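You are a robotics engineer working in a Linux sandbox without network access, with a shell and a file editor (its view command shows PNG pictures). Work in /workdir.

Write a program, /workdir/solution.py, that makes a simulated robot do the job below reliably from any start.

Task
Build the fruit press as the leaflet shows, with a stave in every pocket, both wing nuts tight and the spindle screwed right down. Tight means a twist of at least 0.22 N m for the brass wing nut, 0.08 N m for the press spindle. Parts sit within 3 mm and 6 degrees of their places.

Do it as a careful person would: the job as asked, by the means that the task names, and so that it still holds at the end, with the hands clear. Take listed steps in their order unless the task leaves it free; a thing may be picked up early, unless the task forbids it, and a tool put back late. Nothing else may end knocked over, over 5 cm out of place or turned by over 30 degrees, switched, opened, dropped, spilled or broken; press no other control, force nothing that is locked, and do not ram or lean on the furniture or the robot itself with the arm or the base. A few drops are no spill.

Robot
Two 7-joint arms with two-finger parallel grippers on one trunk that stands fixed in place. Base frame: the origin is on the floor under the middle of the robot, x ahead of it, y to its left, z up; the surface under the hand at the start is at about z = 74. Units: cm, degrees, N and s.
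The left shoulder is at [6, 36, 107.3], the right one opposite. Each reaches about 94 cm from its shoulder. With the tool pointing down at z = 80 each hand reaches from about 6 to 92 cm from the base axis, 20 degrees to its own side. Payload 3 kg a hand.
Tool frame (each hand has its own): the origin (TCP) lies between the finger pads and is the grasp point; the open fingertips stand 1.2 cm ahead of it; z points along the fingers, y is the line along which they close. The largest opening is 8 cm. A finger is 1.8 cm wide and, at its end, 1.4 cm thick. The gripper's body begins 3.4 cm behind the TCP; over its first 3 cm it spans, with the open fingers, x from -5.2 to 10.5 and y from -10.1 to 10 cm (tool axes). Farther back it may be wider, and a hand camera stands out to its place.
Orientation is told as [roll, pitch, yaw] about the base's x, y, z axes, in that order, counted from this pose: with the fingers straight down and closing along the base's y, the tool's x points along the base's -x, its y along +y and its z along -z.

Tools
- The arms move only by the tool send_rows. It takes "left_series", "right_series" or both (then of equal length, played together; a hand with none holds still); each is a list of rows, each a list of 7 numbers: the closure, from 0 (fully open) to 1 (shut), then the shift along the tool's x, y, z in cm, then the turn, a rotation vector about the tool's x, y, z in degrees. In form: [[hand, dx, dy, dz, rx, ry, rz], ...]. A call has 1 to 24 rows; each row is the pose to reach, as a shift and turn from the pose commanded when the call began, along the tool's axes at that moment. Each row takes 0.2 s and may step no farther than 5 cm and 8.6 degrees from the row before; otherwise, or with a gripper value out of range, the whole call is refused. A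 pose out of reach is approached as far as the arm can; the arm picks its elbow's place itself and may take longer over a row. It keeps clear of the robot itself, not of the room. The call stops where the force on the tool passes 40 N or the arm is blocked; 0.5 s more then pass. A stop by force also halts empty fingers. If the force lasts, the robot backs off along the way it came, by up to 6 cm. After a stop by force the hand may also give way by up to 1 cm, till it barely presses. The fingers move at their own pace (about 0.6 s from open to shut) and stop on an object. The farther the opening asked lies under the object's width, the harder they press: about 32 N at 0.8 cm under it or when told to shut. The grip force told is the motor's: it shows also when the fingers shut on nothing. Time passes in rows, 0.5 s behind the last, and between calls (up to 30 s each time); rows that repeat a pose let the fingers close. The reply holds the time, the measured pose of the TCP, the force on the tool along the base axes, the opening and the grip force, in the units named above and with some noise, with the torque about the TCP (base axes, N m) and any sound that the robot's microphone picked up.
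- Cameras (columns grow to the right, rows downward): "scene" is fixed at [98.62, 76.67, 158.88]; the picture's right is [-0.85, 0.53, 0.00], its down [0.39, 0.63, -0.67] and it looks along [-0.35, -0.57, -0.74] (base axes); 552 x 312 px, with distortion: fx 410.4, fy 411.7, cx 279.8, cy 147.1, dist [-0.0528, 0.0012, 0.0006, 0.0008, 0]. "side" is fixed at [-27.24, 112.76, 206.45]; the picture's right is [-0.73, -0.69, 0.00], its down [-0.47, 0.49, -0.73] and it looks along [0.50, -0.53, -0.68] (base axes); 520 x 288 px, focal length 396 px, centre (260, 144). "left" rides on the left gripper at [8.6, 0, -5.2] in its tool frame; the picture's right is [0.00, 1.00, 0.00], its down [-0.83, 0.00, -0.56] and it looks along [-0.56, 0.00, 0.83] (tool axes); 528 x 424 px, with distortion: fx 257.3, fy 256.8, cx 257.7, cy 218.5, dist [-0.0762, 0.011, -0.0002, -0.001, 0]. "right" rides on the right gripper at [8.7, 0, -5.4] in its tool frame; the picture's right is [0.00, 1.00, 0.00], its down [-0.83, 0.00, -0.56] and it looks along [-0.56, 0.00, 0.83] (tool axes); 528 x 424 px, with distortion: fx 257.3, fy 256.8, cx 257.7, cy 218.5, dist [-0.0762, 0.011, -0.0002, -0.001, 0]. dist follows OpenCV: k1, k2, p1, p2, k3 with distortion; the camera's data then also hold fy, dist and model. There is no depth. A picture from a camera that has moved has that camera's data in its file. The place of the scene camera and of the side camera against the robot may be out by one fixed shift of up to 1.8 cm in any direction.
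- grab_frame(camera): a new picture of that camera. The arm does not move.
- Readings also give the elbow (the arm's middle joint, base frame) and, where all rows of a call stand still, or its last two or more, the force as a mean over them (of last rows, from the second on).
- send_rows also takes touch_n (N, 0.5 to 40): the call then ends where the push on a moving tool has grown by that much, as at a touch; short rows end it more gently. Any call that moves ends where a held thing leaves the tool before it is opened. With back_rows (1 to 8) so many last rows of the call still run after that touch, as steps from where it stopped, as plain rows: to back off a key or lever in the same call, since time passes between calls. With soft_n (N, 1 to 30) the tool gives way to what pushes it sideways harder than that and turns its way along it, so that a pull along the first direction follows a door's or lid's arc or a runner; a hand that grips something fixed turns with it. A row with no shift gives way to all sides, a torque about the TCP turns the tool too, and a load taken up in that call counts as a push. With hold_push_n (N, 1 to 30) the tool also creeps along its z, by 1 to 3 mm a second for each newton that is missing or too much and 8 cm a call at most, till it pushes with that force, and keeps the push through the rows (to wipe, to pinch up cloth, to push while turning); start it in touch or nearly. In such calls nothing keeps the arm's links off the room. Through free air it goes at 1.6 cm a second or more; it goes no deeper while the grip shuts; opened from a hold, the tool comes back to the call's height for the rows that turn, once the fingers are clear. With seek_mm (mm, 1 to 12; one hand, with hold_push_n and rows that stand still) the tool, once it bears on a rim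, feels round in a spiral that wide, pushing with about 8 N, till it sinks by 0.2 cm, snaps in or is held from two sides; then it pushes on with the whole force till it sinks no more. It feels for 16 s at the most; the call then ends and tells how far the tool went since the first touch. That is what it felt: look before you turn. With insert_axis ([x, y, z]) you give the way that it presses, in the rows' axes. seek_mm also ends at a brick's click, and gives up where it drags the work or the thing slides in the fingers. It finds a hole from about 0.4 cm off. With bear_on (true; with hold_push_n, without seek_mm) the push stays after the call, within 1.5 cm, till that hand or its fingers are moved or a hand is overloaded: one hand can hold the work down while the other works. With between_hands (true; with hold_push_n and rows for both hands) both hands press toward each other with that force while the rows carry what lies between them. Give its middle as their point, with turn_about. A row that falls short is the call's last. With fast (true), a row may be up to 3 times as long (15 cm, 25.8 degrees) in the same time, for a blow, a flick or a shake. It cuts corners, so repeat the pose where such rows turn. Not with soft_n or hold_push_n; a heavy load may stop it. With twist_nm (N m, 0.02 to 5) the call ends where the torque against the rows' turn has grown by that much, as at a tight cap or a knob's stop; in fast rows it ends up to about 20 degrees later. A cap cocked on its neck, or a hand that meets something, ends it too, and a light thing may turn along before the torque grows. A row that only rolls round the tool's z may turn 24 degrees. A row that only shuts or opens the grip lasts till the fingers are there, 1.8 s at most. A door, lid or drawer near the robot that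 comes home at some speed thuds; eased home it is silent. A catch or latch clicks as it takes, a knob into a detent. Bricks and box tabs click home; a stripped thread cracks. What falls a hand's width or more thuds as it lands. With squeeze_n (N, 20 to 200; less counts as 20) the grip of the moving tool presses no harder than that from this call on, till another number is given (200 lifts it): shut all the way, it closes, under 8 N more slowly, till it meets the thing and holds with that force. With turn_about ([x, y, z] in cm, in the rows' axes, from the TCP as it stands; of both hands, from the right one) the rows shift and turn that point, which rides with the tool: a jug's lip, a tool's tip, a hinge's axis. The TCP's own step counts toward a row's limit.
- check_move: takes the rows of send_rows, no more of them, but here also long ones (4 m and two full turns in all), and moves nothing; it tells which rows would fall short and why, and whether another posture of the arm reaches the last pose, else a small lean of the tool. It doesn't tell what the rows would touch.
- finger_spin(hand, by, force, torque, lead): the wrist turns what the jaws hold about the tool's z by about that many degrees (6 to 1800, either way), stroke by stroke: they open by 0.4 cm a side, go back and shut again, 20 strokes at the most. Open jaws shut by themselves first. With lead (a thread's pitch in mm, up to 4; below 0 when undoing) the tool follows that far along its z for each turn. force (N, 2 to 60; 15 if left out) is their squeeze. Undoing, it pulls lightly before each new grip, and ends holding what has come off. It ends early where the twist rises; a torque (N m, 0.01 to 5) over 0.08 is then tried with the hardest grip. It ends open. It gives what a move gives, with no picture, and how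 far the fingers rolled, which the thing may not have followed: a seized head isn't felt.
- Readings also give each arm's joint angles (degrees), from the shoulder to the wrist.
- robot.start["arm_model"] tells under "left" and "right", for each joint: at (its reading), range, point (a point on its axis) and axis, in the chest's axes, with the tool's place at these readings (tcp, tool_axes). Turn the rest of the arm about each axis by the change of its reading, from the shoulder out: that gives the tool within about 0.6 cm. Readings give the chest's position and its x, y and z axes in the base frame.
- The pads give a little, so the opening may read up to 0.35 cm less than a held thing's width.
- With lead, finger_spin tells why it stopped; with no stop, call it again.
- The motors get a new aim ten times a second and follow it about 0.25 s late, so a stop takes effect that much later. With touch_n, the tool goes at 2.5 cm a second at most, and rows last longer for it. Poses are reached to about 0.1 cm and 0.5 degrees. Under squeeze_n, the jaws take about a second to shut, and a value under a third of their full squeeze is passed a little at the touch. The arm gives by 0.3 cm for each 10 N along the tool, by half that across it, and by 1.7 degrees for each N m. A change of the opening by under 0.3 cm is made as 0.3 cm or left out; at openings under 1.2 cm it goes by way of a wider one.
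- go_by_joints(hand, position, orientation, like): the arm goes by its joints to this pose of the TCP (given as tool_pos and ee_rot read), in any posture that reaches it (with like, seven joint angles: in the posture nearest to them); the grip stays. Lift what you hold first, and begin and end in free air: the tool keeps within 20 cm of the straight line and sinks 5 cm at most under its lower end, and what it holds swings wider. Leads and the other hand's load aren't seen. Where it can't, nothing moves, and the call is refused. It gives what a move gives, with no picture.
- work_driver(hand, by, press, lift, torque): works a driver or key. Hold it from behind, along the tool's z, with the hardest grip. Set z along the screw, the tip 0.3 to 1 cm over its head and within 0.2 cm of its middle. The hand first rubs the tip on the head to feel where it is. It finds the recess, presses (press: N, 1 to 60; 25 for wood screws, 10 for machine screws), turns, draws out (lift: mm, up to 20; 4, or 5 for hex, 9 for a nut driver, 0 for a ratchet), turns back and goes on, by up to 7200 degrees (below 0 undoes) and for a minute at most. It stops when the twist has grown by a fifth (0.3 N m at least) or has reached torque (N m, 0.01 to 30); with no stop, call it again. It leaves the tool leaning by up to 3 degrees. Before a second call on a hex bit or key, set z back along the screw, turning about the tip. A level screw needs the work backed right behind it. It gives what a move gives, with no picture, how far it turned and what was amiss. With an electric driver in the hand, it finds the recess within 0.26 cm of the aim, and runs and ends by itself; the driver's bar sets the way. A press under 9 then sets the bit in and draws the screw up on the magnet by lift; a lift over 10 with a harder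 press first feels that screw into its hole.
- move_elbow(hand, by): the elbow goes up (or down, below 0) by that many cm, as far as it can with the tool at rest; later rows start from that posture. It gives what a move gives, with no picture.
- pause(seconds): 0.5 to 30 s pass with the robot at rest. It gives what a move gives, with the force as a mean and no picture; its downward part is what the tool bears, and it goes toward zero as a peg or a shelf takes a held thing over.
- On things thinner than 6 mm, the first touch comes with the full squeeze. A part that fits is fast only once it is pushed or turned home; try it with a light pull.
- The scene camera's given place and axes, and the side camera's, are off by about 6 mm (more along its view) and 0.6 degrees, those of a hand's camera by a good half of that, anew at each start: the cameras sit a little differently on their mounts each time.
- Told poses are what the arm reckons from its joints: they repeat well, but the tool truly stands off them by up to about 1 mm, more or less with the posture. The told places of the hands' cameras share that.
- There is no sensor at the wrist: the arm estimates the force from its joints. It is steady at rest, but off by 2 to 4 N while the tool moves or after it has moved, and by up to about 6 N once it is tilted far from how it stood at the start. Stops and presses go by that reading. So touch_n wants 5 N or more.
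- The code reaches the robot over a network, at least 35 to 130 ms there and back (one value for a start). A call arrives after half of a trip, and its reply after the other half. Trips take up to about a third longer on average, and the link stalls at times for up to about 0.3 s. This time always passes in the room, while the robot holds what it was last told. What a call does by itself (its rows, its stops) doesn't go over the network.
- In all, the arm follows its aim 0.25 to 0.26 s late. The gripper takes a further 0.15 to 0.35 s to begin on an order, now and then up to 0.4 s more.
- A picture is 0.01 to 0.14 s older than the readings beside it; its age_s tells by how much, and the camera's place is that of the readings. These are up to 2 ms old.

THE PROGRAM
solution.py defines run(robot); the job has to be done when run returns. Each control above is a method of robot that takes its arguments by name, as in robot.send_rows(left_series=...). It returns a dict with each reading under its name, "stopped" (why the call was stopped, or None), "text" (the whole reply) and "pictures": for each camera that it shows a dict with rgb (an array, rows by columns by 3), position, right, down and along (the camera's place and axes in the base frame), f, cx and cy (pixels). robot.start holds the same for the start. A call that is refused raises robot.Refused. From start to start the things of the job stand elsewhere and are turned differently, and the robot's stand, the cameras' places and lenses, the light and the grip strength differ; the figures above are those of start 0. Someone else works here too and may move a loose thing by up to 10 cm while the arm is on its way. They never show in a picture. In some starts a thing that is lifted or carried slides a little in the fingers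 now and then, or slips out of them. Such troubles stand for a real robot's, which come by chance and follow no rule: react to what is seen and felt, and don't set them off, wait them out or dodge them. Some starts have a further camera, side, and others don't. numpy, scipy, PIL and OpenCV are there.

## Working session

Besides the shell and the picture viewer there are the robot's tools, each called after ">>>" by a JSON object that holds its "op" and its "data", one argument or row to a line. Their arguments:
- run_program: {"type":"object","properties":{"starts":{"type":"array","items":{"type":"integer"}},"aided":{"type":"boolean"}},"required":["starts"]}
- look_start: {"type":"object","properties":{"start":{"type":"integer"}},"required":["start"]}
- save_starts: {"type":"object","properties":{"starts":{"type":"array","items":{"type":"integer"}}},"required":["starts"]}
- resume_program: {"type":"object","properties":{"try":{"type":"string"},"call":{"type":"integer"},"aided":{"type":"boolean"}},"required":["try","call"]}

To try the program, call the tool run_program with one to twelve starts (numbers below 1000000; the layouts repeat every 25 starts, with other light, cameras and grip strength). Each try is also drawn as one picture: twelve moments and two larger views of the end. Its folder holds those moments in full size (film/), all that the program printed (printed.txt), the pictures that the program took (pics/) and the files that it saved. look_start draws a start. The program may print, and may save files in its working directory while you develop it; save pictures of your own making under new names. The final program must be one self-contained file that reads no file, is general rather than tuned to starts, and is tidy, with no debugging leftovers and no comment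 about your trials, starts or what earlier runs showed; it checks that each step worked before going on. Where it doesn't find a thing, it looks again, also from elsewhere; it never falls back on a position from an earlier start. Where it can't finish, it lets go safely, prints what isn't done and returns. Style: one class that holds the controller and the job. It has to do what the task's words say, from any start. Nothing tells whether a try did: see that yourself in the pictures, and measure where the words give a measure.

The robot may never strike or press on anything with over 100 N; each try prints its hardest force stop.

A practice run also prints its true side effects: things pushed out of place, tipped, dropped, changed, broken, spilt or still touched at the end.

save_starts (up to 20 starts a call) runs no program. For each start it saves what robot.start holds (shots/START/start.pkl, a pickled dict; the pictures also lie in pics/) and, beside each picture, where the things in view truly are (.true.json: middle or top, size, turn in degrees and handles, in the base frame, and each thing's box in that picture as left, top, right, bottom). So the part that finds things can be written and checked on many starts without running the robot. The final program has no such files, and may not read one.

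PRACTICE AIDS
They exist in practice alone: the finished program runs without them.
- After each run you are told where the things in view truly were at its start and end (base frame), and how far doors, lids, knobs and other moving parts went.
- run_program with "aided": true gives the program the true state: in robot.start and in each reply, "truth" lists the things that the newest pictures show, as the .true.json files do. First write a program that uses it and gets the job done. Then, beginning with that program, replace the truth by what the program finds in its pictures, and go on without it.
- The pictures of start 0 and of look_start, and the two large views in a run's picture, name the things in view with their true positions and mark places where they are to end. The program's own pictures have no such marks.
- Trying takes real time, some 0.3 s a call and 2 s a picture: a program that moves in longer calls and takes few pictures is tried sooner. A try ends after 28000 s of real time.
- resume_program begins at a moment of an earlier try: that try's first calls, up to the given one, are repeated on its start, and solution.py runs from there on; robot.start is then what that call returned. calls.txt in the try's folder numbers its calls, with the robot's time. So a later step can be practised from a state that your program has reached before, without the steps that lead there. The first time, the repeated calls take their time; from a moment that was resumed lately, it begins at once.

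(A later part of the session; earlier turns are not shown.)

>>> {"op": "run_program", "data": {
  "starts": [228,229,230,231,232,233,234,235,236,237,238,239]
}}

```text
start 228: the program ran to its end; ended at 1344 s after 783 calls; force stops 0; side effects: none; picture: runs/074_start228/film.png
truly, at the start (base frame, cm): press pan middle [60.8, -0.5, 81.7], turned 81.0 degrees; drain plate middle [79.1, 25.4, 75.3], turned -111.0 degrees; beech stave middle [49.7, 34.8, 79.0], turned -83.0 degrees; beech stave middle [50.4, 29.5, 79.0], turned -83.0 degrees; beech stave middle [51.0, 24.1, 79.0], turned -83.0 degrees; beech stave middle [51.7, 18.7, 79.0], turned -83.0 degrees; beech stave middle [54.7, 35.4, 79.0], turned -83.0 degrees; beech stave middle [55.3, 30.1, 79.0], turned -83.0 degrees; beech stave middle [56.0, 24.7, 79.0], turned -83.0 degrees; beech stave middle [56.6, 19.4, 79.0], turned -83.0 degrees; beech stave middle [59.6, 36.0, 79.0], turned -83.0 degrees; beech stave middle [60.3, 30.7, 79.0], turned -83.0 degrees; beech stave middle [61.0, 25.3, 79.0], turned -83.0 degrees; beech stave middle [61.6, 20.0, 79.0], turned -83.0 degrees; red hoop middle [78.4, -31.1, 74.8], turned 85.0 degrees; pressure plate middle [76.4, 42.8, 76.7], turned 64.0 degrees
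truly, at the end (base frame, cm): press pan middle [60.8, -0.5, 81.7], turned 81.0 degrees; drain plate middle [59.6, -0.2, 78.3], turned -119.0 degrees; beech stave middle [61.7, 4.5, 81.5], turned -24.0 degrees; beech stave middle [63.8, 2.8, 81.5], turned -54.0 degrees; beech stave middle [64.8, 0.3, 81.5], turned -84.0 degrees; beech stave middle [64.4, -2.4, 81.5], turned -114.0 degrees; beech stave middle [62.7, -4.5, 81.5], turned -144.0 degrees; beech stave middle [60.2, -5.5, 81.5], turned 6.0 degrees; beech stave middle [57.5, -5.0, 81.5], turned -24.0 degrees; beech stave middle [55.4, -3.4, 81.5], turned -54.0 degrees; beech stave middle [54.4, -0.8, 81.5], turned -84.0 degrees; beech stave middle [54.8, 1.9, 81.5], turned -114.0 degrees; beech stave middle [56.5, 3.9, 81.5], turned -144.0 degrees; beech stave middle [59.1, 4.9, 81.5], turned 6.0 degrees; red hoop middle [59.6, -0.3, 85.4], turned -99.0 degrees; pressure plate middle [59.6, -0.3, 82.3], turned 56.0 degrees
The drain is in place.
The stave 1 is in place.
The stave 2 is in place.
The stave 3 is in place.
The stave 4 is in place.
The stave 5 is in place.
The stave 6 is in place.
The stave 7 is in place.
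The stave 8 is in place.
The stave 9 is in place.
The stave 10 is in place.
The stave 11 is in place.
The stave 12 is in place.
The hoop is in place.
The plate is in place.
The beam is in place.
The first nut holds a twist of 0.81 N m.
The first nut is in place.
The second nut holds a twist of 0.86 N m.
The second nut is in place.
The spindle holds a twist of 1.15 N m.
The spindle is in place.
The press is built.

start 229: the program ran to its end; ended at 1419 s after 823 calls; force stops 0; side effects: none; picture: runs/074_start229/film.png
truly, at the start (base frame, cm): press pan middle [71.3, 1.3, 81.7], turned -97.0 degrees; drain plate middle [75.0, 23.9, 75.3], turned -19.0 degrees; beech stave middle [53.3, 41.1, 79.0], turned -88.0 degrees; beech stave middle [53.5, 35.8, 79.0], turned -88.0 degrees; beech stave middle [53.7, 30.4, 79.0], turned -88.0 degrees; beech stave middle [53.9, 25.0, 79.0], turned -88.0 degrees; beech stave middle [58.3, 41.3, 79.0], turned -88.0 degrees; beech stave middle [58.5, 35.9, 79.0], turned -88.0 degrees; beech stave middle [58.7, 30.5, 79.0], turned -88.0 degrees; beech stave middle [58.9, 25.1, 79.0], turned -88.0 degrees; beech stave middle [63.3, 41.5, 79.0], turned -88.0 degrees; beech stave middle [63.5, 36.1, 79.0], turned -88.0 degrees; beech stave middle [63.7, 30.7, 79.0], turned -88.0 degrees; beech stave middle [63.9, 25.3, 79.0], turned -88.0 degrees; red hoop middle [73.1, -25.3, 74.8], turned 90.0 degrees; pressure plate middle [79.0, 44.4, 76.7], turned 33.0 degrees
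truly, at the end (base frame, cm): press pan middle [63.9, 2.8, 81.7], turned -70.0 degrees; drain plate middle [65.1, 3.1, 78.3], turned -59.0 degrees; beech stave middle [65.6, -2.0, 81.5], turned 5.0 degrees; beech stave middle [62.9, -1.5, 81.5], turned -25.0 degrees; beech stave middle [60.8, 0.2, 81.5], turned -55.0 degrees; beech stave middle [59.8, 2.7, 81.5], turned -85.0 degrees; beech stave middle [60.3, 5.4, 81.5], turned -115.0 degrees; beech stave middle [64.6, 8.4, 81.5], turned 5.0 degrees; beech stave middle [67.3, 8.0, 81.5], turned -25.0 degrees; beech stave middle [70.2, 3.7, 81.5], turned -85.0 degrees; beech stave middle [69.8, 1.1, 81.5], turned -115.0 degrees; beech stave middle [68.1, -1.0, 81.5], turned -145.0 degrees; red hoop middle [64.9, 3.2, 85.4], turned -70.0 degrees; pressure plate middle [65.0, 3.3, 82.3], turned -21.0 degrees; press crossbar middle [65.1, 3.3, 88.4], turned -70.0 degrees; brass wing nut middle [68.9, -7.1, 89.6], turned 86.0 degrees
The drain is in place.
The stave 1 is in place.
The stave 2 is in place.
The stave 3 is in place.
The stave 4 is in place.
The stave 5 is in place.
The stave 6 is in place.
The stave 7 is in place.
The stave 8 is in place.
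The stave 9 is in place.
The stave 10 is in place.
The stave 11 is in place.
The stave 12 is in place.
The hoop is in place.
The plate is in place.
The beam is in place.
The first nut holds a twist of 0.81 N m.
The first nut is in place.
The second nut holds a twist of 0.82 N m.
The second nut is in place.
The spindle holds a twist of 1.04 N m.
The spindle is in place.
The press is built.

start 230: the program ran to its end; ended at 1285 s after 795 calls; force stops 0; side effects: none; picture: runs/074_start230/film.png
truly, at the start (base frame, cm): press pan middle [50.7, 12.7, 81.7], turned -170.0 degrees; drain plate middle [68.1, 31.5, 75.3], turned 149.0 degrees; beech stave middle [41.9, 43.2, 79.0], turned -70.0 degrees; beech stave middle [43.8, 38.1, 79.0], turned -70.0 degrees; beech stave middle [45.6, 33.0, 79.0], turned -70.0 degrees; beech stave middle [47.4, 27.9, 79.0], turned -70.0 degrees; beech stave middle [46.6, 44.9, 79.0], turned -70.0 degrees; beech stave middle [48.5, 39.8, 79.0], turned -70.0 degrees; beech stave middle [50.3, 34.7, 79.0], turned -70.0 degrees; beech stave middle [52.1, 29.6, 79.0], turned -70.0 degrees; beech stave middle [51.3, 46.6, 79.0], turned -70.0 degrees; beech stave middle [53.2, 41.5, 79.0], turned -70.0 degrees; beech stave middle [55.0, 36.4, 79.0], turned -70.0 degrees; beech stave middle [56.8, 31.3, 79.0], turned -70.0 degrees; red hoop middle [63.1, -14.5, 74.8], turned 92.0 degrees; pressure plate middle [70.5, 45.4, 76.7], turned 161.0 degrees
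truly, at the end (base frame, cm): press pan middle [50.7, 12.7, 81.7], turned -170.0 degrees; drain plate middle [51.0, 11.5, 78.3], turned 160.0 degrees; beech stave middle [45.6, 11.9, 81.5], turned -95.0 degrees; beech stave middle [46.6, 14.5, 81.5], turned -125.0 degrees; beech stave middle [48.7, 16.2, 81.5], turned -155.0 degrees; beech stave middle [51.3, 16.7, 81.5], turned -5.0 degrees; beech stave middle [53.9, 15.8, 81.5], turned -35.0 degrees; beech stave middle [55.6, 13.8, 81.5], turned -65.0 degrees; beech stave middle [56.1, 11.1, 81.5], turned -94.0 degrees; beech stave middle [55.2, 8.5, 81.5], turned -125.0 degrees; beech stave middle [53.1, 6.8, 81.5], turned -155.0 degrees; beech stave middle [50.5, 6.3, 81.5], turned -5.0 degrees; beech stave middle [46.2, 9.3, 81.5], turned -65.0 degrees; red hoop middle [50.9, 11.5, 85.4], turned -169.0 degrees; pressure plate middle [50.8, 11.4, 82.3], turned 140.0 degrees; press crossbar middle [50.9, 11.6, 88.4], turned 10.0 degrees
The drain is in place.
The stave 1 is in place.
The stave 2 is in place.
The stave 3 is in place.
The stave 4 is in place.
The stave 5 is in place.
The stave 6 is in place.
The stave 7 is in place.
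The stave 8 is in place.
The stave 9 is in place.
The stave 10 is in place.
The stave 11 is in place.
The stave 12 is in place.
The hoop is in place.
The plate is in place.
The beam is in place.
The first nut holds a twist of 0.75 N m.
The first nut is in place.
The second nut holds a twist of 0.94 N m.
The second nut is in place.
The spindle holds a twist of 0.57 N m.
The spindle is in place.
The press is built.

start 231: the program ran to its end; ended at 1337 s after 816 calls; force stops 0; side effects: none; picture: runs/074_start231/film.png
truly, at the start (base frame, cm): press pan middle [73.1, 3.0, 81.7], turned -173.0 degrees; drain plate middle [92.8, 23.5, 75.3], turned 108.0 degrees; beech stave middle [60.6, 43.3, 79.0], turned -99.0 degrees; beech stave middle [59.7, 38.0, 79.0], turned -99.0 degrees; beech stave middle [58.9, 32.6, 79.0], turned -99.0 degrees; beech stave middle [58.1, 27.3, 79.0], turned -99.0 degrees; beech stave middle [65.5, 42.6, 79.0], turned -99.0 degrees; beech stave middle [64.7, 37.2, 79.0], turned -99.0 degrees; beech stave middle [63.9, 31.9, 79.0], turned -99.0 degrees; beech stave middle [63.1, 26.5, 79.0], turned -99.0 degrees; beech stave middle [70.4, 41.8, 79.0], turned -99.0 degrees; beech stave middle [69.6, 36.5, 79.0], turned -99.0 degrees; beech stave middle [68.8, 31.1, 79.0], turned -99.0 degrees; beech stave middle [68.0, 25.8, 79.0], turned -99.0 degrees; red hoop middle [88.0, -27.2, 74.8], turned 41.0 degrees; pressure plate middle [89.3, 48.9, 76.7], turned -32.0 degrees
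truly, at the end (base frame, cm): press pan middle [65.3, 6.4, 81.7], turned 136.0 degrees; drain plate middle [64.5, 5.5, 78.3], turned 107.0 degrees; beech stave middle [61.8, 10.0, 81.5], turned -150.0 degrees; beech stave middle [64.5, 10.7, 81.5], turned 0.0 degrees; beech stave middle [67.1, 10.0, 81.5], turned -29.0 degrees; beech stave middle [69.0, 8.1, 81.5], turned -60.0 degrees; beech stave middle [69.7, 5.6, 81.5], turned -89.0 degrees; beech stave middle [69.0, 2.9, 81.5], turned -119.0 degrees; beech stave middle [67.1, 1.0, 81.5], turned -150.0 degrees; beech stave middle [64.5, 0.3, 81.5], turned 1.0 degrees; beech stave middle [62.0, 0.9, 81.5], turned -29.0 degrees; beech stave middle [60.0, 2.8, 81.5], turned -60.0 degrees; beech stave middle [59.3, 5.4, 81.5], turned -90.0 degrees; beech stave middle [59.9, 8.1, 81.5], turned -119.0 degrees; red hoop middle [64.5, 5.6, 85.4], turned 136.0 degrees; pressure plate middle [64.6, 5.4, 82.3], turned 45.0 degrees
The drain is in place.
The stave 1 is in place.
The stave 2 is in place.
The stave 3 is in place.
The stave 4 is in place.
The stave 5 is in place.
The stave 6 is in place.
The stave 7 is in place.
The stave 8 is in place.
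The stave 9 is in place.
The stave 10 is in place.
The stave 11 is in place.
The stave 12 is in place.
The hoop is in place.
The plate is in place.
Trouble: the beam slipped out of the fingers.
The beam is in place.
The first nut holds a twist of 0.76 N m.
The first nut is in place.
The second nut holds a twist of 0.94 N m.
The second nut is in place.
The spindle holds a twist of 0.60 N m.
The spindle is in place.
The press is built.

start 232: the program ran to its end; ended at 1401 s after 820 calls; force stops 0; side effects: none; picture: runs/074_start232/film.png
truly, at the start (base frame, cm): press pan middle [66.7, 11.0, 81.7], turned -3.0 degrees; drain plate middle [81.3, 40.0, 75.3], turned 168.0 degrees; beech stave middle [57.5, 52.8, 79.0], turned -108.0 degrees; beech stave middle [55.8, 47.7, 79.0], turned -108.0 degrees; beech stave middle [54.1, 42.6, 79.0], turned -108.0 degrees; beech stave middle [52.4, 37.5, 79.0], turned -108.0 degrees; beech stave middle [62.2, 51.3, 79.0], turned -108.0 degrees; beech stave middle [60.6, 46.1, 79.0], turned -108.0 degrees; beech stave middle [58.9, 41.0, 79.0], turned -108.0 degrees; beech stave middle [57.2, 35.9, 79.0], turned -108.0 degrees; beech stave middle [67.0, 49.7, 79.0], turned -108.0 degrees; beech stave middle [65.3, 44.6, 79.0], turned -108.0 degrees; beech stave middle [63.6, 39.4, 79.0], turned -108.0 degrees; beech stave middle [61.9, 34.3, 79.0], turned -108.0 degrees; red hoop middle [81.0, -9.1, 74.8], turned -80.0 degrees; pressure plate middle [73.1, 63.6, 76.7], turned -73.0 degrees
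truly, at the end (base frame, cm): press pan middle [60.1, 8.8, 81.7], turned -45.0 degrees; drain plate middle [61.0, 9.6, 78.3], turned 137.0 degrees; beech stave middle [63.6, 5.1, 81.5], turned -150.0 degrees; beech stave middle [60.9, 4.4, 81.5], turned 0.0 degrees; beech stave middle [58.3, 5.1, 81.5], turned -30.0 degrees; beech stave middle [56.4, 7.0, 81.5], turned -60.0 degrees; beech stave middle [55.7, 9.6, 81.5], turned -90.0 degrees; beech stave middle [56.4, 12.3, 81.5], turned -120.0 degrees; beech stave middle [58.3, 14.2, 81.5], turned -150.0 degrees; beech stave middle [61.0, 14.9, 81.5], turned 0.0 degrees; beech stave middle [63.6, 14.2, 81.5], turned -30.0 degrees; beech stave middle [65.5, 12.2, 81.5], turned -60.0 degrees; beech stave middle [66.2, 9.7, 81.5], turned -89.0 degrees; beech stave middle [65.5, 7.0, 81.5], turned -120.0 degrees; red hoop middle [60.9, 9.8, 85.4], turned -45.0 degrees; pressure plate middle [60.8, 9.6, 82.3], turned -147.0 degrees
The drain is in place.
The stave 1 is in place.
The stave 2 is in place.
The stave 3 is in place.
The stave 4 is in place.
The stave 5 is in place.
The stave 6 is in place.
The stave 7 is in place.
The stave 8 is in place.
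The stave 9 is in place.
The stave 10 is in place.
The stave 11 is in place.
The stave 12 is in place.
The hoop is in place.
The plate is in place.
The beam is in place.
The first nut holds a twist of 0.87 N m.
The first nut is in place.
The second nut holds a twist of 0.70 N m.
The second nut is in place.
The spindle holds a twist of 0.50 N m.
The spindle is in place.
The press is built.

start 233: the program ran to its end; ended at 1495 s after 885 calls; force stops 0; side effects: none; picture: runs/074_start233/film.png
truly, at the start (base frame, cm): press pan middle [79.1, 12.5, 81.7], turned -6.0 degrees; drain plate middle [76.2, 31.6, 75.3], turned -3.0 degrees; beech stave middle [57.4, 44.4, 79.0], turned -87.0 degrees; beech stave middle [57.7, 39.0, 79.0], turned -87.0 degrees; beech stave middle [58.0, 33.6, 79.0], turned -87.0 degrees; beech stave middle [58.2, 28.2, 79.0], turned -87.0 degrees; beech stave middle [62.4, 44.6, 79.0], turned -87.0 degrees; beech stave middle [62.7, 39.2, 79.0], turned -87.0 degrees; beech stave middle [63.0, 33.8, 79.0], turned -87.0 degrees; beech stave middle [63.2, 28.5, 79.0], turned -87.0 degrees; beech stave middle [67.4, 44.9, 79.0], turned -87.0 degrees; beech stave middle [67.7, 39.5, 79.0], turned -87.0 degrees; beech stave middle [68.0, 34.1, 79.0], turned -87.0 degrees; beech stave middle [68.2, 28.7, 79.0], turned -87.0 degrees; red hoop middle [79.8, -18.8, 74.8], turned -90.0 degrees; pressure plate middle [80.5, 44.4, 76.7], turned 5.0 degrees
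truly, at the end (base frame, cm): press pan middle [63.5, 9.3, 81.7], turned -52.0 degrees; drain plate middle [64.5, 10.1, 78.3], turned 79.0 degrees; beech stave middle [66.5, 5.2, 81.5], turned -158.0 degrees; beech stave middle [63.8, 4.8, 81.5], turned -8.0 degrees; beech stave middle [61.3, 5.9, 81.5], turned -38.0 degrees; beech stave middle [59.7, 8.0, 81.5], turned -68.0 degrees; beech stave middle [59.3, 10.7, 81.5], turned -97.0 degrees; beech stave middle [60.3, 13.2, 81.5], turned -127.0 degrees; beech stave middle [62.5, 14.8, 81.5], turned 23.0 degrees; beech stave middle [65.2, 15.2, 81.5], turned -7.0 degrees; beech stave middle [67.7, 14.2, 81.5], turned -38.0 degrees; beech stave middle [69.3, 12.0, 81.5], turned -68.0 degrees; beech stave middle [69.7, 9.3, 81.5], turned -98.0 degrees; beech stave middle [68.7, 6.8, 81.5], turned -127.0 degrees; red hoop middle [64.5, 10.1, 85.4], turned -52.0 degrees; pressure plate middle [64.4, 10.0, 82.3], turned -32.0 degrees
The drain is in place.
The stave 1 is in place.
The stave 2 is in place.
The stave 3 is in place.
The stave 4 is in place.
The stave 5 is in place.
The stave 6 is in place.
The stave 7 is in place.
The stave 8 is in place.
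The stave 9 is in place.
The stave 10 is in place.
The stave 11 is in place.
The stave 12 is in place.
The hoop is in place.
The plate is in place.
The beam is in place.
The first nut holds a twist of 0.76 N m.
The first nut is in place.
The second nut holds a twist of 0.78 N m.
The second nut is in place.
The spindle holds a twist of 1.27 N m.
The spindle is in place.
The press is built.

start 234: the program ran to its end; ended at 1259 s after 758 calls; force stops 0; side effects: none; picture: runs/074_start234/film.png
truly, at the start (base frame, cm): press pan middle [61.9, -0.5, 81.7], turned -33.0 degrees; drain plate middle [78.7, 22.9, 75.3], turned -98.0 degrees; beech stave middle [51.0, 41.9, 79.0], turned -91.0 degrees; beech stave middle [50.9, 36.5, 79.0], turned -91.0 degrees; beech stave middle [50.8, 31.1, 79.0], turned -91.0 degrees; beech stave middle [50.7, 25.7, 79.0], turned -91.0 degrees; beech stave middle [56.0, 41.9, 79.0], turned -91.0 degrees; beech stave middle [55.9, 36.5, 79.0], turned -91.0 degrees; beech stave middle [55.8, 31.1, 79.0], turned -91.0 degrees; beech stave middle [55.7, 25.7, 79.0], turned -91.0 degrees; beech stave middle [61.0, 41.8, 79.0], turned -91.0 degrees; beech stave middle [60.9, 36.4, 79.0], turned -91.0 degrees; beech stave middle [60.8, 31.0, 79.0], turned -91.0 degrees; beech stave middle [60.7, 25.6, 79.0], turned -91.0 degrees; red hoop middle [76.5, -27.6, 74.8], turned -127.0 degrees; pressure plate middle [80.2, 39.4, 76.7], turned 139.0 degrees
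truly, at the end (base frame, cm): press pan middle [61.9, -0.6, 81.7], turned -33.0 degrees; drain plate middle [62.6, 0.4, 78.3], turned -116.0 degrees; beech stave middle [66.1, -3.5, 81.5], turned -138.0 degrees; beech stave middle [63.6, -4.7, 81.5], turned 12.0 degrees; beech stave middle [60.9, -4.5, 81.5], turned -18.0 degrees; beech stave middle [58.6, -3.1, 81.5], turned -48.0 degrees; beech stave middle [57.4, -0.7, 81.5], turned -78.0 degrees; beech stave middle [57.5, 2.0, 81.5], turned -108.0 degrees; beech stave middle [59.0, 4.3, 81.5], turned -138.0 degrees; beech stave middle [61.4, 5.5, 81.5], turned -168.0 degrees; beech stave middle [64.2, 5.4, 81.5], turned -18.0 degrees; beech stave middle [66.5, 3.9, 81.5], turned -48.0 degrees; beech stave middle [67.7, 1.5, 81.5], turned -78.0 degrees; beech stave middle [67.5, -1.2, 81.5], turned -108.0 degrees; red hoop middle [62.6, 0.5, 85.4], turned 147.0 degrees; pressure plate middle [62.5, 0.5, 82.3], turned 105.0 degrees
The drain is in place.
The stave 1 is in place.
The stave 2 is in place.
The stave 3 is in place.
The stave 4 is in place.
The stave 5 is in place.
The stave 6 is in place.
The stave 7 is in place.
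The stave 8 is in place.
The stave 9 is in place.
The stave 10 is in place.
The stave 11 is in place.
The stave 12 is in place.
The hoop is in place.
The plate is in place.
The beam is in place.
The first nut holds a twist of 0.81 N m.
The first nut is in place.
The second nut holds a twist of 0.68 N m.
The second nut is in place.
The spindle holds a twist of 1.42 N m.
The spindle is in place.
The press is built.

start 235: the program ran to its end; ended at 1444 s after 875 calls; force stops 0; side effects: none; picture: runs/074_start235/film.png
truly, at the start (base frame, cm): press pan middle [80.3, 1.7, 81.7], turned -106.0 degrees; drain plate middle [83.2, 35.5, 75.3], turned -53.0 degrees; beech stave middle [59.6, 45.6, 79.0], turned -80.0 degrees; beech stave middle [60.5, 40.3, 79.0], turned -80.0 degrees; beech stave middle [61.5, 35.0, 79.0], turned -80.0 degrees; beech stave middle [62.4, 29.7, 79.0], turned -80.0 degrees; beech stave middle [64.5, 46.5, 79.0], turned -80.0 degrees; beech stave middle [65.4, 41.2, 79.0], turned -80.0 degrees; beech stave middle [66.4, 35.9, 79.0], turned -80.0 degrees; beech stave middle [67.3, 30.6, 79.0], turned -80.0 degrees; beech stave middle [69.4, 47.4, 79.0], turned -80.0 degrees; beech stave middle [70.4, 42.1, 79.0], turned -80.0 degrees; beech stave middle [71.3, 36.7, 79.0], turned -80.0 degrees; beech stave middle [72.2, 31.4, 79.0], turned -80.0 degrees; red hoop middle [84.8, -23.9, 74.8], turned -89.0 degrees; pressure plate middle [88.6, 50.1, 76.7], turned 11.0 degrees
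truly, at the end (base frame, cm): press pan middle [64.6, 2.4, 81.7], turned -66.0 degrees; drain plate middle [65.7, 2.9, 78.3], turned -14.0 degrees; beech stave middle [66.5, -2.3, 81.5], turned 9.0 degrees; beech stave middle [63.8, -2.0, 81.5], turned -21.0 degrees; beech stave middle [61.6, -0.4, 81.5], turned -51.0 degrees; beech stave middle [60.5, 2.1, 81.5], turned -81.0 degrees; beech stave middle [60.8, 4.7, 81.5], turned -111.0 degrees; beech stave middle [62.4, 6.9, 81.5], turned -141.0 degrees; beech stave middle [64.8, 8.1, 81.5], turned 9.0 degrees; beech stave middle [67.5, 7.8, 81.5], turned -21.0 degrees; beech stave middle [69.7, 6.2, 81.5], turned -51.0 degrees; beech stave middle [70.8, 3.7, 81.5], turned -81.0 degrees; beech stave middle [70.5, 1.0, 81.5], turned -111.0 degrees; beech stave middle [69.0, -1.2, 81.5], turned -141.0 degrees; red hoop middle [65.8, 2.9, 85.4], turned -66.0 degrees; pressure plate middle [65.7, 2.8, 82.3], turned 65.0 degrees
The drain is in place.
The stave 1 is in place.
The stave 2 is in place.
The stave 3 is in place.
The stave 4 is in place.
The stave 5 is in place.
The stave 6 is in place.
The stave 7 is in place.
The stave 8 is in place.
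The stave 9 is in place.
The stave 10 is in place.
The stave 11 is in place.
The stave 12 is in place.
The hoop is in place.
The plate is in place.
Trouble: the beam is not where it was seen.
The beam is in place.
The first nut holds a twist of 0.83 N m.
The first nut is in place.
The second nut holds a twist of 0.88 N m.
The second nut is in place.
The spindle holds a twist of 0.58 N m.
The spindle is in place.
The press is built.

start 236: the program ran to its end; ended at 1466 s after 880 calls; force stops 0; side effects: none; picture: runs/074_start236/film.png
truly, at the start (base frame, cm): press pan middle [79.6, 11.2, 81.7], turned 2.0 degrees; drain plate middle [92.3, 34.9, 75.3], turned -69.0 degrees; beech stave middle [64.7, 44.2, 79.0], turned -82.0 degrees; beech stave middle [65.5, 38.8, 79.0], turned -82.0 degrees; beech stave middle [66.2, 33.5, 79.0], turned -82.0 degrees; beech stave middle [66.9, 28.1, 79.0], turned -82.0 degrees; beech stave middle [69.7, 44.8, 79.0], turned -82.0 degrees; beech stave middle [70.4, 39.5, 79.0], turned -82.0 degrees; beech stave middle [71.1, 34.1, 79.0], turned -82.0 degrees; beech stave middle [71.9, 28.8, 79.0], turned -82.0 degrees; beech stave middle [74.7, 45.5, 79.0], turned -82.0 degrees; beech stave middle [75.4, 40.2, 79.0], turned -82.0 degrees; beech stave middle [76.1, 34.8, 79.0], turned -82.0 degrees; beech stave middle [76.8, 29.5, 79.0], turned -82.0 degrees; red hoop middle [91.2, -16.2, 74.8], turned -120.0 degrees; pressure plate middle [91.5, 60.5, 76.7], turned 133.0 degrees
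truly, at the end (base frame, cm): press pan middle [67.0, 7.6, 81.7], turned -58.0 degrees; drain plate middle [68.1, 8.3, 78.3], turned -7.0 degrees; beech stave middle [69.5, 3.3, 81.5], turned 17.0 degrees; beech stave middle [66.8, 3.1, 81.5], turned -13.0 degrees; beech stave middle [64.4, 4.5, 81.5], turned -43.0 degrees; beech stave middle [63.0, 6.8, 81.5], turned -74.0 degrees; beech stave middle [62.9, 9.5, 81.5], turned -103.0 degrees; beech stave middle [64.1, 11.9, 81.5], turned -133.0 degrees; beech stave middle [66.5, 13.3, 81.5], turned 17.0 degrees; beech stave middle [69.2, 13.4, 81.5], turned -13.0 degrees; beech stave middle [71.6, 12.1, 81.5], turned -43.0 degrees; beech stave middle [73.0, 9.8, 81.5], turned -73.0 degrees; beech stave middle [73.1, 7.0, 81.5], turned -104.0 degrees; beech stave middle [71.8, 4.7, 81.5], turned -134.0 degrees; red hoop middle [68.0, 8.3, 85.4], turned -58.0 degrees; pressure plate middle [68.1, 8.3, 82.3], turned 167.0 degrees
The drain is in place.
The stave 1 is in place.
The stave 2 is in place.
The stave 3 is in place.
The stave 4 is in place.
The stave 5 is in place.
The stave 6 is in place.
The stave 7 is in place.
The stave 8 is in place.
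The stave 9 is in place.
The stave 10 is in place.
The stave 11 is in place.
The stave 12 is in place.
The hoop is in place.
Trouble: the plate is not where it was seen.
The plate is in place.
The beam is in place.
The first nut holds a twist of 0.89 N m.
The first nut is in place.
The second nut holds a twist of 0.70 N m.
The second nut is in place.
The spindle holds a twist of 0.53 N m.
The spindle is in place.
The press is built.

start 237: the program ran to its end; ended at 1456 s after 821 calls; force stops 0; side effects: none; picture: runs/074_start237/film.png
truly, at the start (base frame, cm): press pan middle [72.3, 15.6, 81.7], turned 92.0 degrees; drain plate middle [89.1, 27.4, 75.3], turned 89.0 degrees; beech stave middle [60.3, 52.1, 79.0], turned -77.0 degrees; beech stave middle [61.5, 46.9, 79.0], turned -77.0 degrees; beech stave middle [62.7, 41.6, 79.0], turned -77.0 degrees; beech stave middle [63.8, 36.3, 79.0], turned -77.0 degrees; beech stave middle [65.1, 53.3, 79.0], turned -77.0 degrees; beech stave middle [66.3, 48.0, 79.0], turned -77.0 degrees; beech stave middle [67.5, 42.7, 79.0], turned -77.0 degrees; beech stave middle [68.7, 37.5, 79.0], turned -77.0 degrees; beech stave middle [70.0, 54.4, 79.0], turned -77.0 degrees; beech stave middle [71.2, 49.1, 79.0], turned -77.0 degrees; beech stave middle [72.4, 43.8, 79.0], turned -77.0 degrees; beech stave middle [73.6, 38.6, 79.0], turned -77.0 degrees; red hoop middle [80.6, -11.8, 74.8], turned 146.0 degrees; pressure plate middle [90.3, 49.9, 76.7], turned 36.0 degrees
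truly, at the end (base frame, cm): press pan middle [63.9, 12.6, 81.7], turned 133.0 degrees; drain plate middle [63.1, 11.8, 78.3], turned -168.0 degrees; beech stave middle [60.6, 16.4, 81.5], turned -152.0 degrees; beech stave middle [63.2, 17.0, 81.5], turned -2.0 degrees; beech stave middle [65.8, 16.2, 81.5], turned -31.0 degrees; beech stave middle [67.7, 14.2, 81.5], turned -62.0 degrees; beech stave middle [68.3, 11.6, 81.5], turned -92.0 degrees; beech stave middle [67.5, 9.0, 81.5], turned -122.0 degrees; beech stave middle [65.5, 7.2, 81.5], turned -152.0 degrees; beech stave middle [62.9, 6.5, 81.5], turned -2.0 degrees; beech stave middle [60.3, 7.3, 81.5], turned -32.0 degrees; beech stave middle [58.4, 9.3, 81.5], turned -62.0 degrees; beech stave middle [57.8, 12.0, 81.5], turned -92.0 degrees; beech stave middle [58.6, 14.5, 81.5], turned -122.0 degrees; red hoop middle [63.2, 11.8, 85.4], turned 133.0 degrees; pressure plate middle [63.1, 11.8, 82.3], turned 80.0 degrees
The drain is in place.
The stave 1 is in place.
The stave 2 is in place.
The stave 3 is in place.
The stave 4 is in place.
The stave 5 is in place.
The stave 6 is in place.
The stave 7 is in place.
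The stave 8 is in place.
The stave 9 is in place.
The stave 10 is in place.
The stave 11 is in place.
The stave 12 is in place.
The hoop is in place.
The plate is in place.
The beam is in place.
The first nut holds a twist of 0.77 N m.
The first nut is in place.
The second nut holds a twist of 0.72 N m.
The second nut is in place.
The spindle holds a twist of 0.51 N m.
The spindle is in place.
The press is built.

start 238: the program ran to its end; ended at 1464 s after 897 calls; force stops 0; side effects: none; picture: runs/074_start238/film.png
truly, at the start (base frame, cm): press pan middle [65.4, 3.1, 81.7], turned 67.0 degrees; drain plate middle [86.2, -6.1, 75.3], turned 101.0 degrees; beech stave middle [62.0, 43.8, 79.0], turned -80.0 degrees; beech stave middle [63.0, 38.5, 79.0], turned -80.0 degrees; beech stave middle [63.9, 33.2, 79.0], turned -80.0 degrees; beech stave middle [64.8, 27.9, 79.0], turned -80.0 degrees; beech stave middle [66.9, 44.7, 79.0], turned -80.0 degrees; beech stave middle [67.9, 39.4, 79.0], turned -80.0 degrees; beech stave middle [68.8, 34.0, 79.0], turned -80.0 degrees; beech stave middle [69.8, 28.7, 79.0], turned -80.0 degrees; beech stave middle [71.9, 45.6, 79.0], turned -80.0 degrees; beech stave middle [72.8, 40.2, 79.0], turned -80.0 degrees; beech stave middle [73.7, 34.9, 79.0], turned -80.0 degrees; beech stave middle [74.7, 29.6, 79.0], turned -80.0 degrees; red hoop middle [83.4, -25.3, 74.8], turned 57.0 degrees; pressure plate middle [94.1, 38.0, 76.7], turned -101.0 degrees
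truly, at the end (base frame, cm): press pan middle [59.1, 1.1, 81.7], turned 67.0 degrees; drain plate middle [57.9, 1.6, 78.3], turned 17.0 degrees; beech stave middle [61.2, 5.8, 81.5], turned -38.0 degrees; beech stave middle [62.8, 3.6, 81.5], turned -68.0 degrees; beech stave middle [63.2, 0.9, 81.5], turned -98.0 degrees; beech stave middle [62.1, -1.6, 81.5], turned -128.0 degrees; beech stave middle [59.9, -3.2, 81.5], turned -158.0 degrees; beech stave middle [57.3, -3.6, 81.5], turned -8.0 degrees; beech stave middle [54.8, -2.5, 81.5], turned -38.0 degrees; beech stave middle [53.1, -0.4, 81.5], turned -68.0 degrees; beech stave middle [52.8, 2.3, 81.5], turned -98.0 degrees; beech stave middle [53.8, 4.8, 81.5], turned -128.0 degrees; beech stave middle [56.0, 6.5, 81.5], turned -157.0 degrees; beech stave middle [58.7, 6.8, 81.5], turned -7.0 degrees; red hoop middle [58.0, 1.7, 85.4], turned 67.0 degrees; pressure plate middle [57.9, 1.7, 82.3], turned -18.0 degrees
The drain is in place.
The stave 1 is in place.
The stave 2 is in place.
The stave 3 is in place.
The stave 4 is in place.
The stave 5 is in place.
The stave 6 is in place.
The stave 7 is in place.
The stave 8 is in place.
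The stave 9 is in place.
The stave 10 is in place.
The stave 11 is in place.
The stave 12 is in place.
The hoop is in place.
The plate is in place.
The beam is in place.
The first nut holds a twist of 0.87 N m.
The first nut is in place.
The second nut holds a twist of 0.70 N m.
The second nut is in place.
The spindle holds a twist of 0.57 N m.
The spindle is in place.
The press is built.

start 239: the program ran to its end; ended at 1385 s after 831 calls; force stops 0; side effects: none; picture: runs/074_start239/film.png
truly, at the start (base frame, cm): press pan middle [83.4, 5.1, 81.7], turned -100.0 degrees; drain plate middle [82.6, 31.9, 75.3], turned 42.0 degrees; beech stave middle [59.6, 44.9, 79.0], turned -96.0 degrees; beech stave middle [59.1, 39.5, 79.0], turned -96.0 degrees; beech stave middle [58.6, 34.1, 79.0], turned -96.0 degrees; beech stave middle [58.0, 28.7, 79.0], turned -96.0 degrees; beech stave middle [64.6, 44.4, 79.0], turned -96.0 degrees; beech stave middle [64.1, 39.0, 79.0], turned -96.0 degrees; beech stave middle [63.5, 33.6, 79.0], turned -96.0 degrees; beech stave middle [63.0, 28.2, 79.0], turned -96.0 degrees; beech stave middle [69.6, 43.9, 79.0], turned -96.0 degrees; beech stave middle [69.0, 38.5, 79.0], turned -96.0 degrees; beech stave middle [68.5, 33.1, 79.0], turned -96.0 degrees; beech stave middle [68.0, 27.8, 79.0], turned -96.0 degrees; red hoop middle [83.5, -19.2, 74.8], turned 80.0 degrees; pressure plate middle [90.0, 46.7, 76.7], turned -56.0 degrees
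truly, at the end (base frame, cm): press pan middle [65.2, 10.4, 81.7], turned -54.0 degrees; drain plate middle [66.2, 11.1, 78.3], turned 3.0 degrees; beech stave middle [68.0, 6.3, 81.5], turned -159.0 degrees; beech stave middle [65.3, 6.0, 81.5], turned -9.0 degrees; beech stave middle [62.9, 7.1, 81.5], turned -39.0 degrees; beech stave middle [61.3, 9.2, 81.5], turned -69.0 degrees; beech stave middle [61.0, 11.9, 81.5], turned -99.0 degrees; beech stave middle [62.0, 14.4, 81.5], turned -129.0 degrees; beech stave middle [64.2, 16.0, 81.5], turned 21.0 degrees; beech stave middle [67.0, 16.3, 81.5], turned -9.0 degrees; beech stave middle [69.5, 15.2, 81.5], turned -39.0 degrees; beech stave middle [71.0, 13.0, 81.5], turned -69.0 degrees; beech stave middle [71.3, 10.3, 81.5], turned -99.0 degrees; beech stave middle [70.2, 7.8, 81.5], turned -129.0 degrees; red hoop middle [66.2, 11.2, 85.4], turned 126.0 degrees; pressure plate middle [66.2, 11.2, 82.3], turned 10.0 degrees
The drain is in place.
The stave 1 is in place.
The stave 2 is in place.
The stave 3 is in place.
The stave 4 is in place.
The stave 5 is in place.
The stave 6 is in place.
The stave 7 is in place.
The stave 8 is in place.
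The stave 9 is in place.
The stave 10 is in place.
The stave 11 is in place.
The stave 12 is in place.
The hoop is in place.
The plate is in place.
The beam is in place.
The first nut holds a twist of 0.81 N m.
The first nut is in place.
The second nut holds a twist of 0.84 N m.
The second nut is in place.
The spindle holds a twist of 0.51 N m.
The spindle is in place.
The press is built.
```

```bash
cd /workdir && ls runs/074_start231 runs/074_start231/film; ls runs/074_start231/pics | tail -n 6; cat > tmp/ends.py <<'E'
import sys,glob,cv2,numpy as np
ims=[]
for d in sorted(glob.glob(f'/workdir/runs/{sys.argv[1]}_start*')):
    f=sorted(glob.glob(d+'/pics/*.png'))[-1]; im=cv2.imread(f)[::-1,::-1].copy()
    im=cv2.resize(im[40:400,64:464],None,fx=1.1,fy=1.1,interpolation=cv2.INTER_CUBIC)
    cv2.putText(im,d[-3:],(5,20),0,0.7,(0,255,255),2); ims.append(im)
while len(ims)%4: ims.append(ims[0]*0)
cv2.imwrite('/workdir/tmp/a.png',np.vstack([np.hstack(ims[k:k+4]) for k in range(0,len(ims),4)]))
E
python3 tmp/ends.py 074
```

```text
runs/074_start231:
calls.txt
film
film.png
pics
printed.txt
solution.py

runs/074_start231/film:
00_0s.png
01_43s.png
02_95s.png
03_144s.png
04_211s.png
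05_333s.png
06_461s.png
07_708s.png
08_828s.png
09_971s.png
10_1198s.png
11_1337s.png
781_right.json
781_right.png
871_left.json
871_left.png
875_left.json
875_left.png
```

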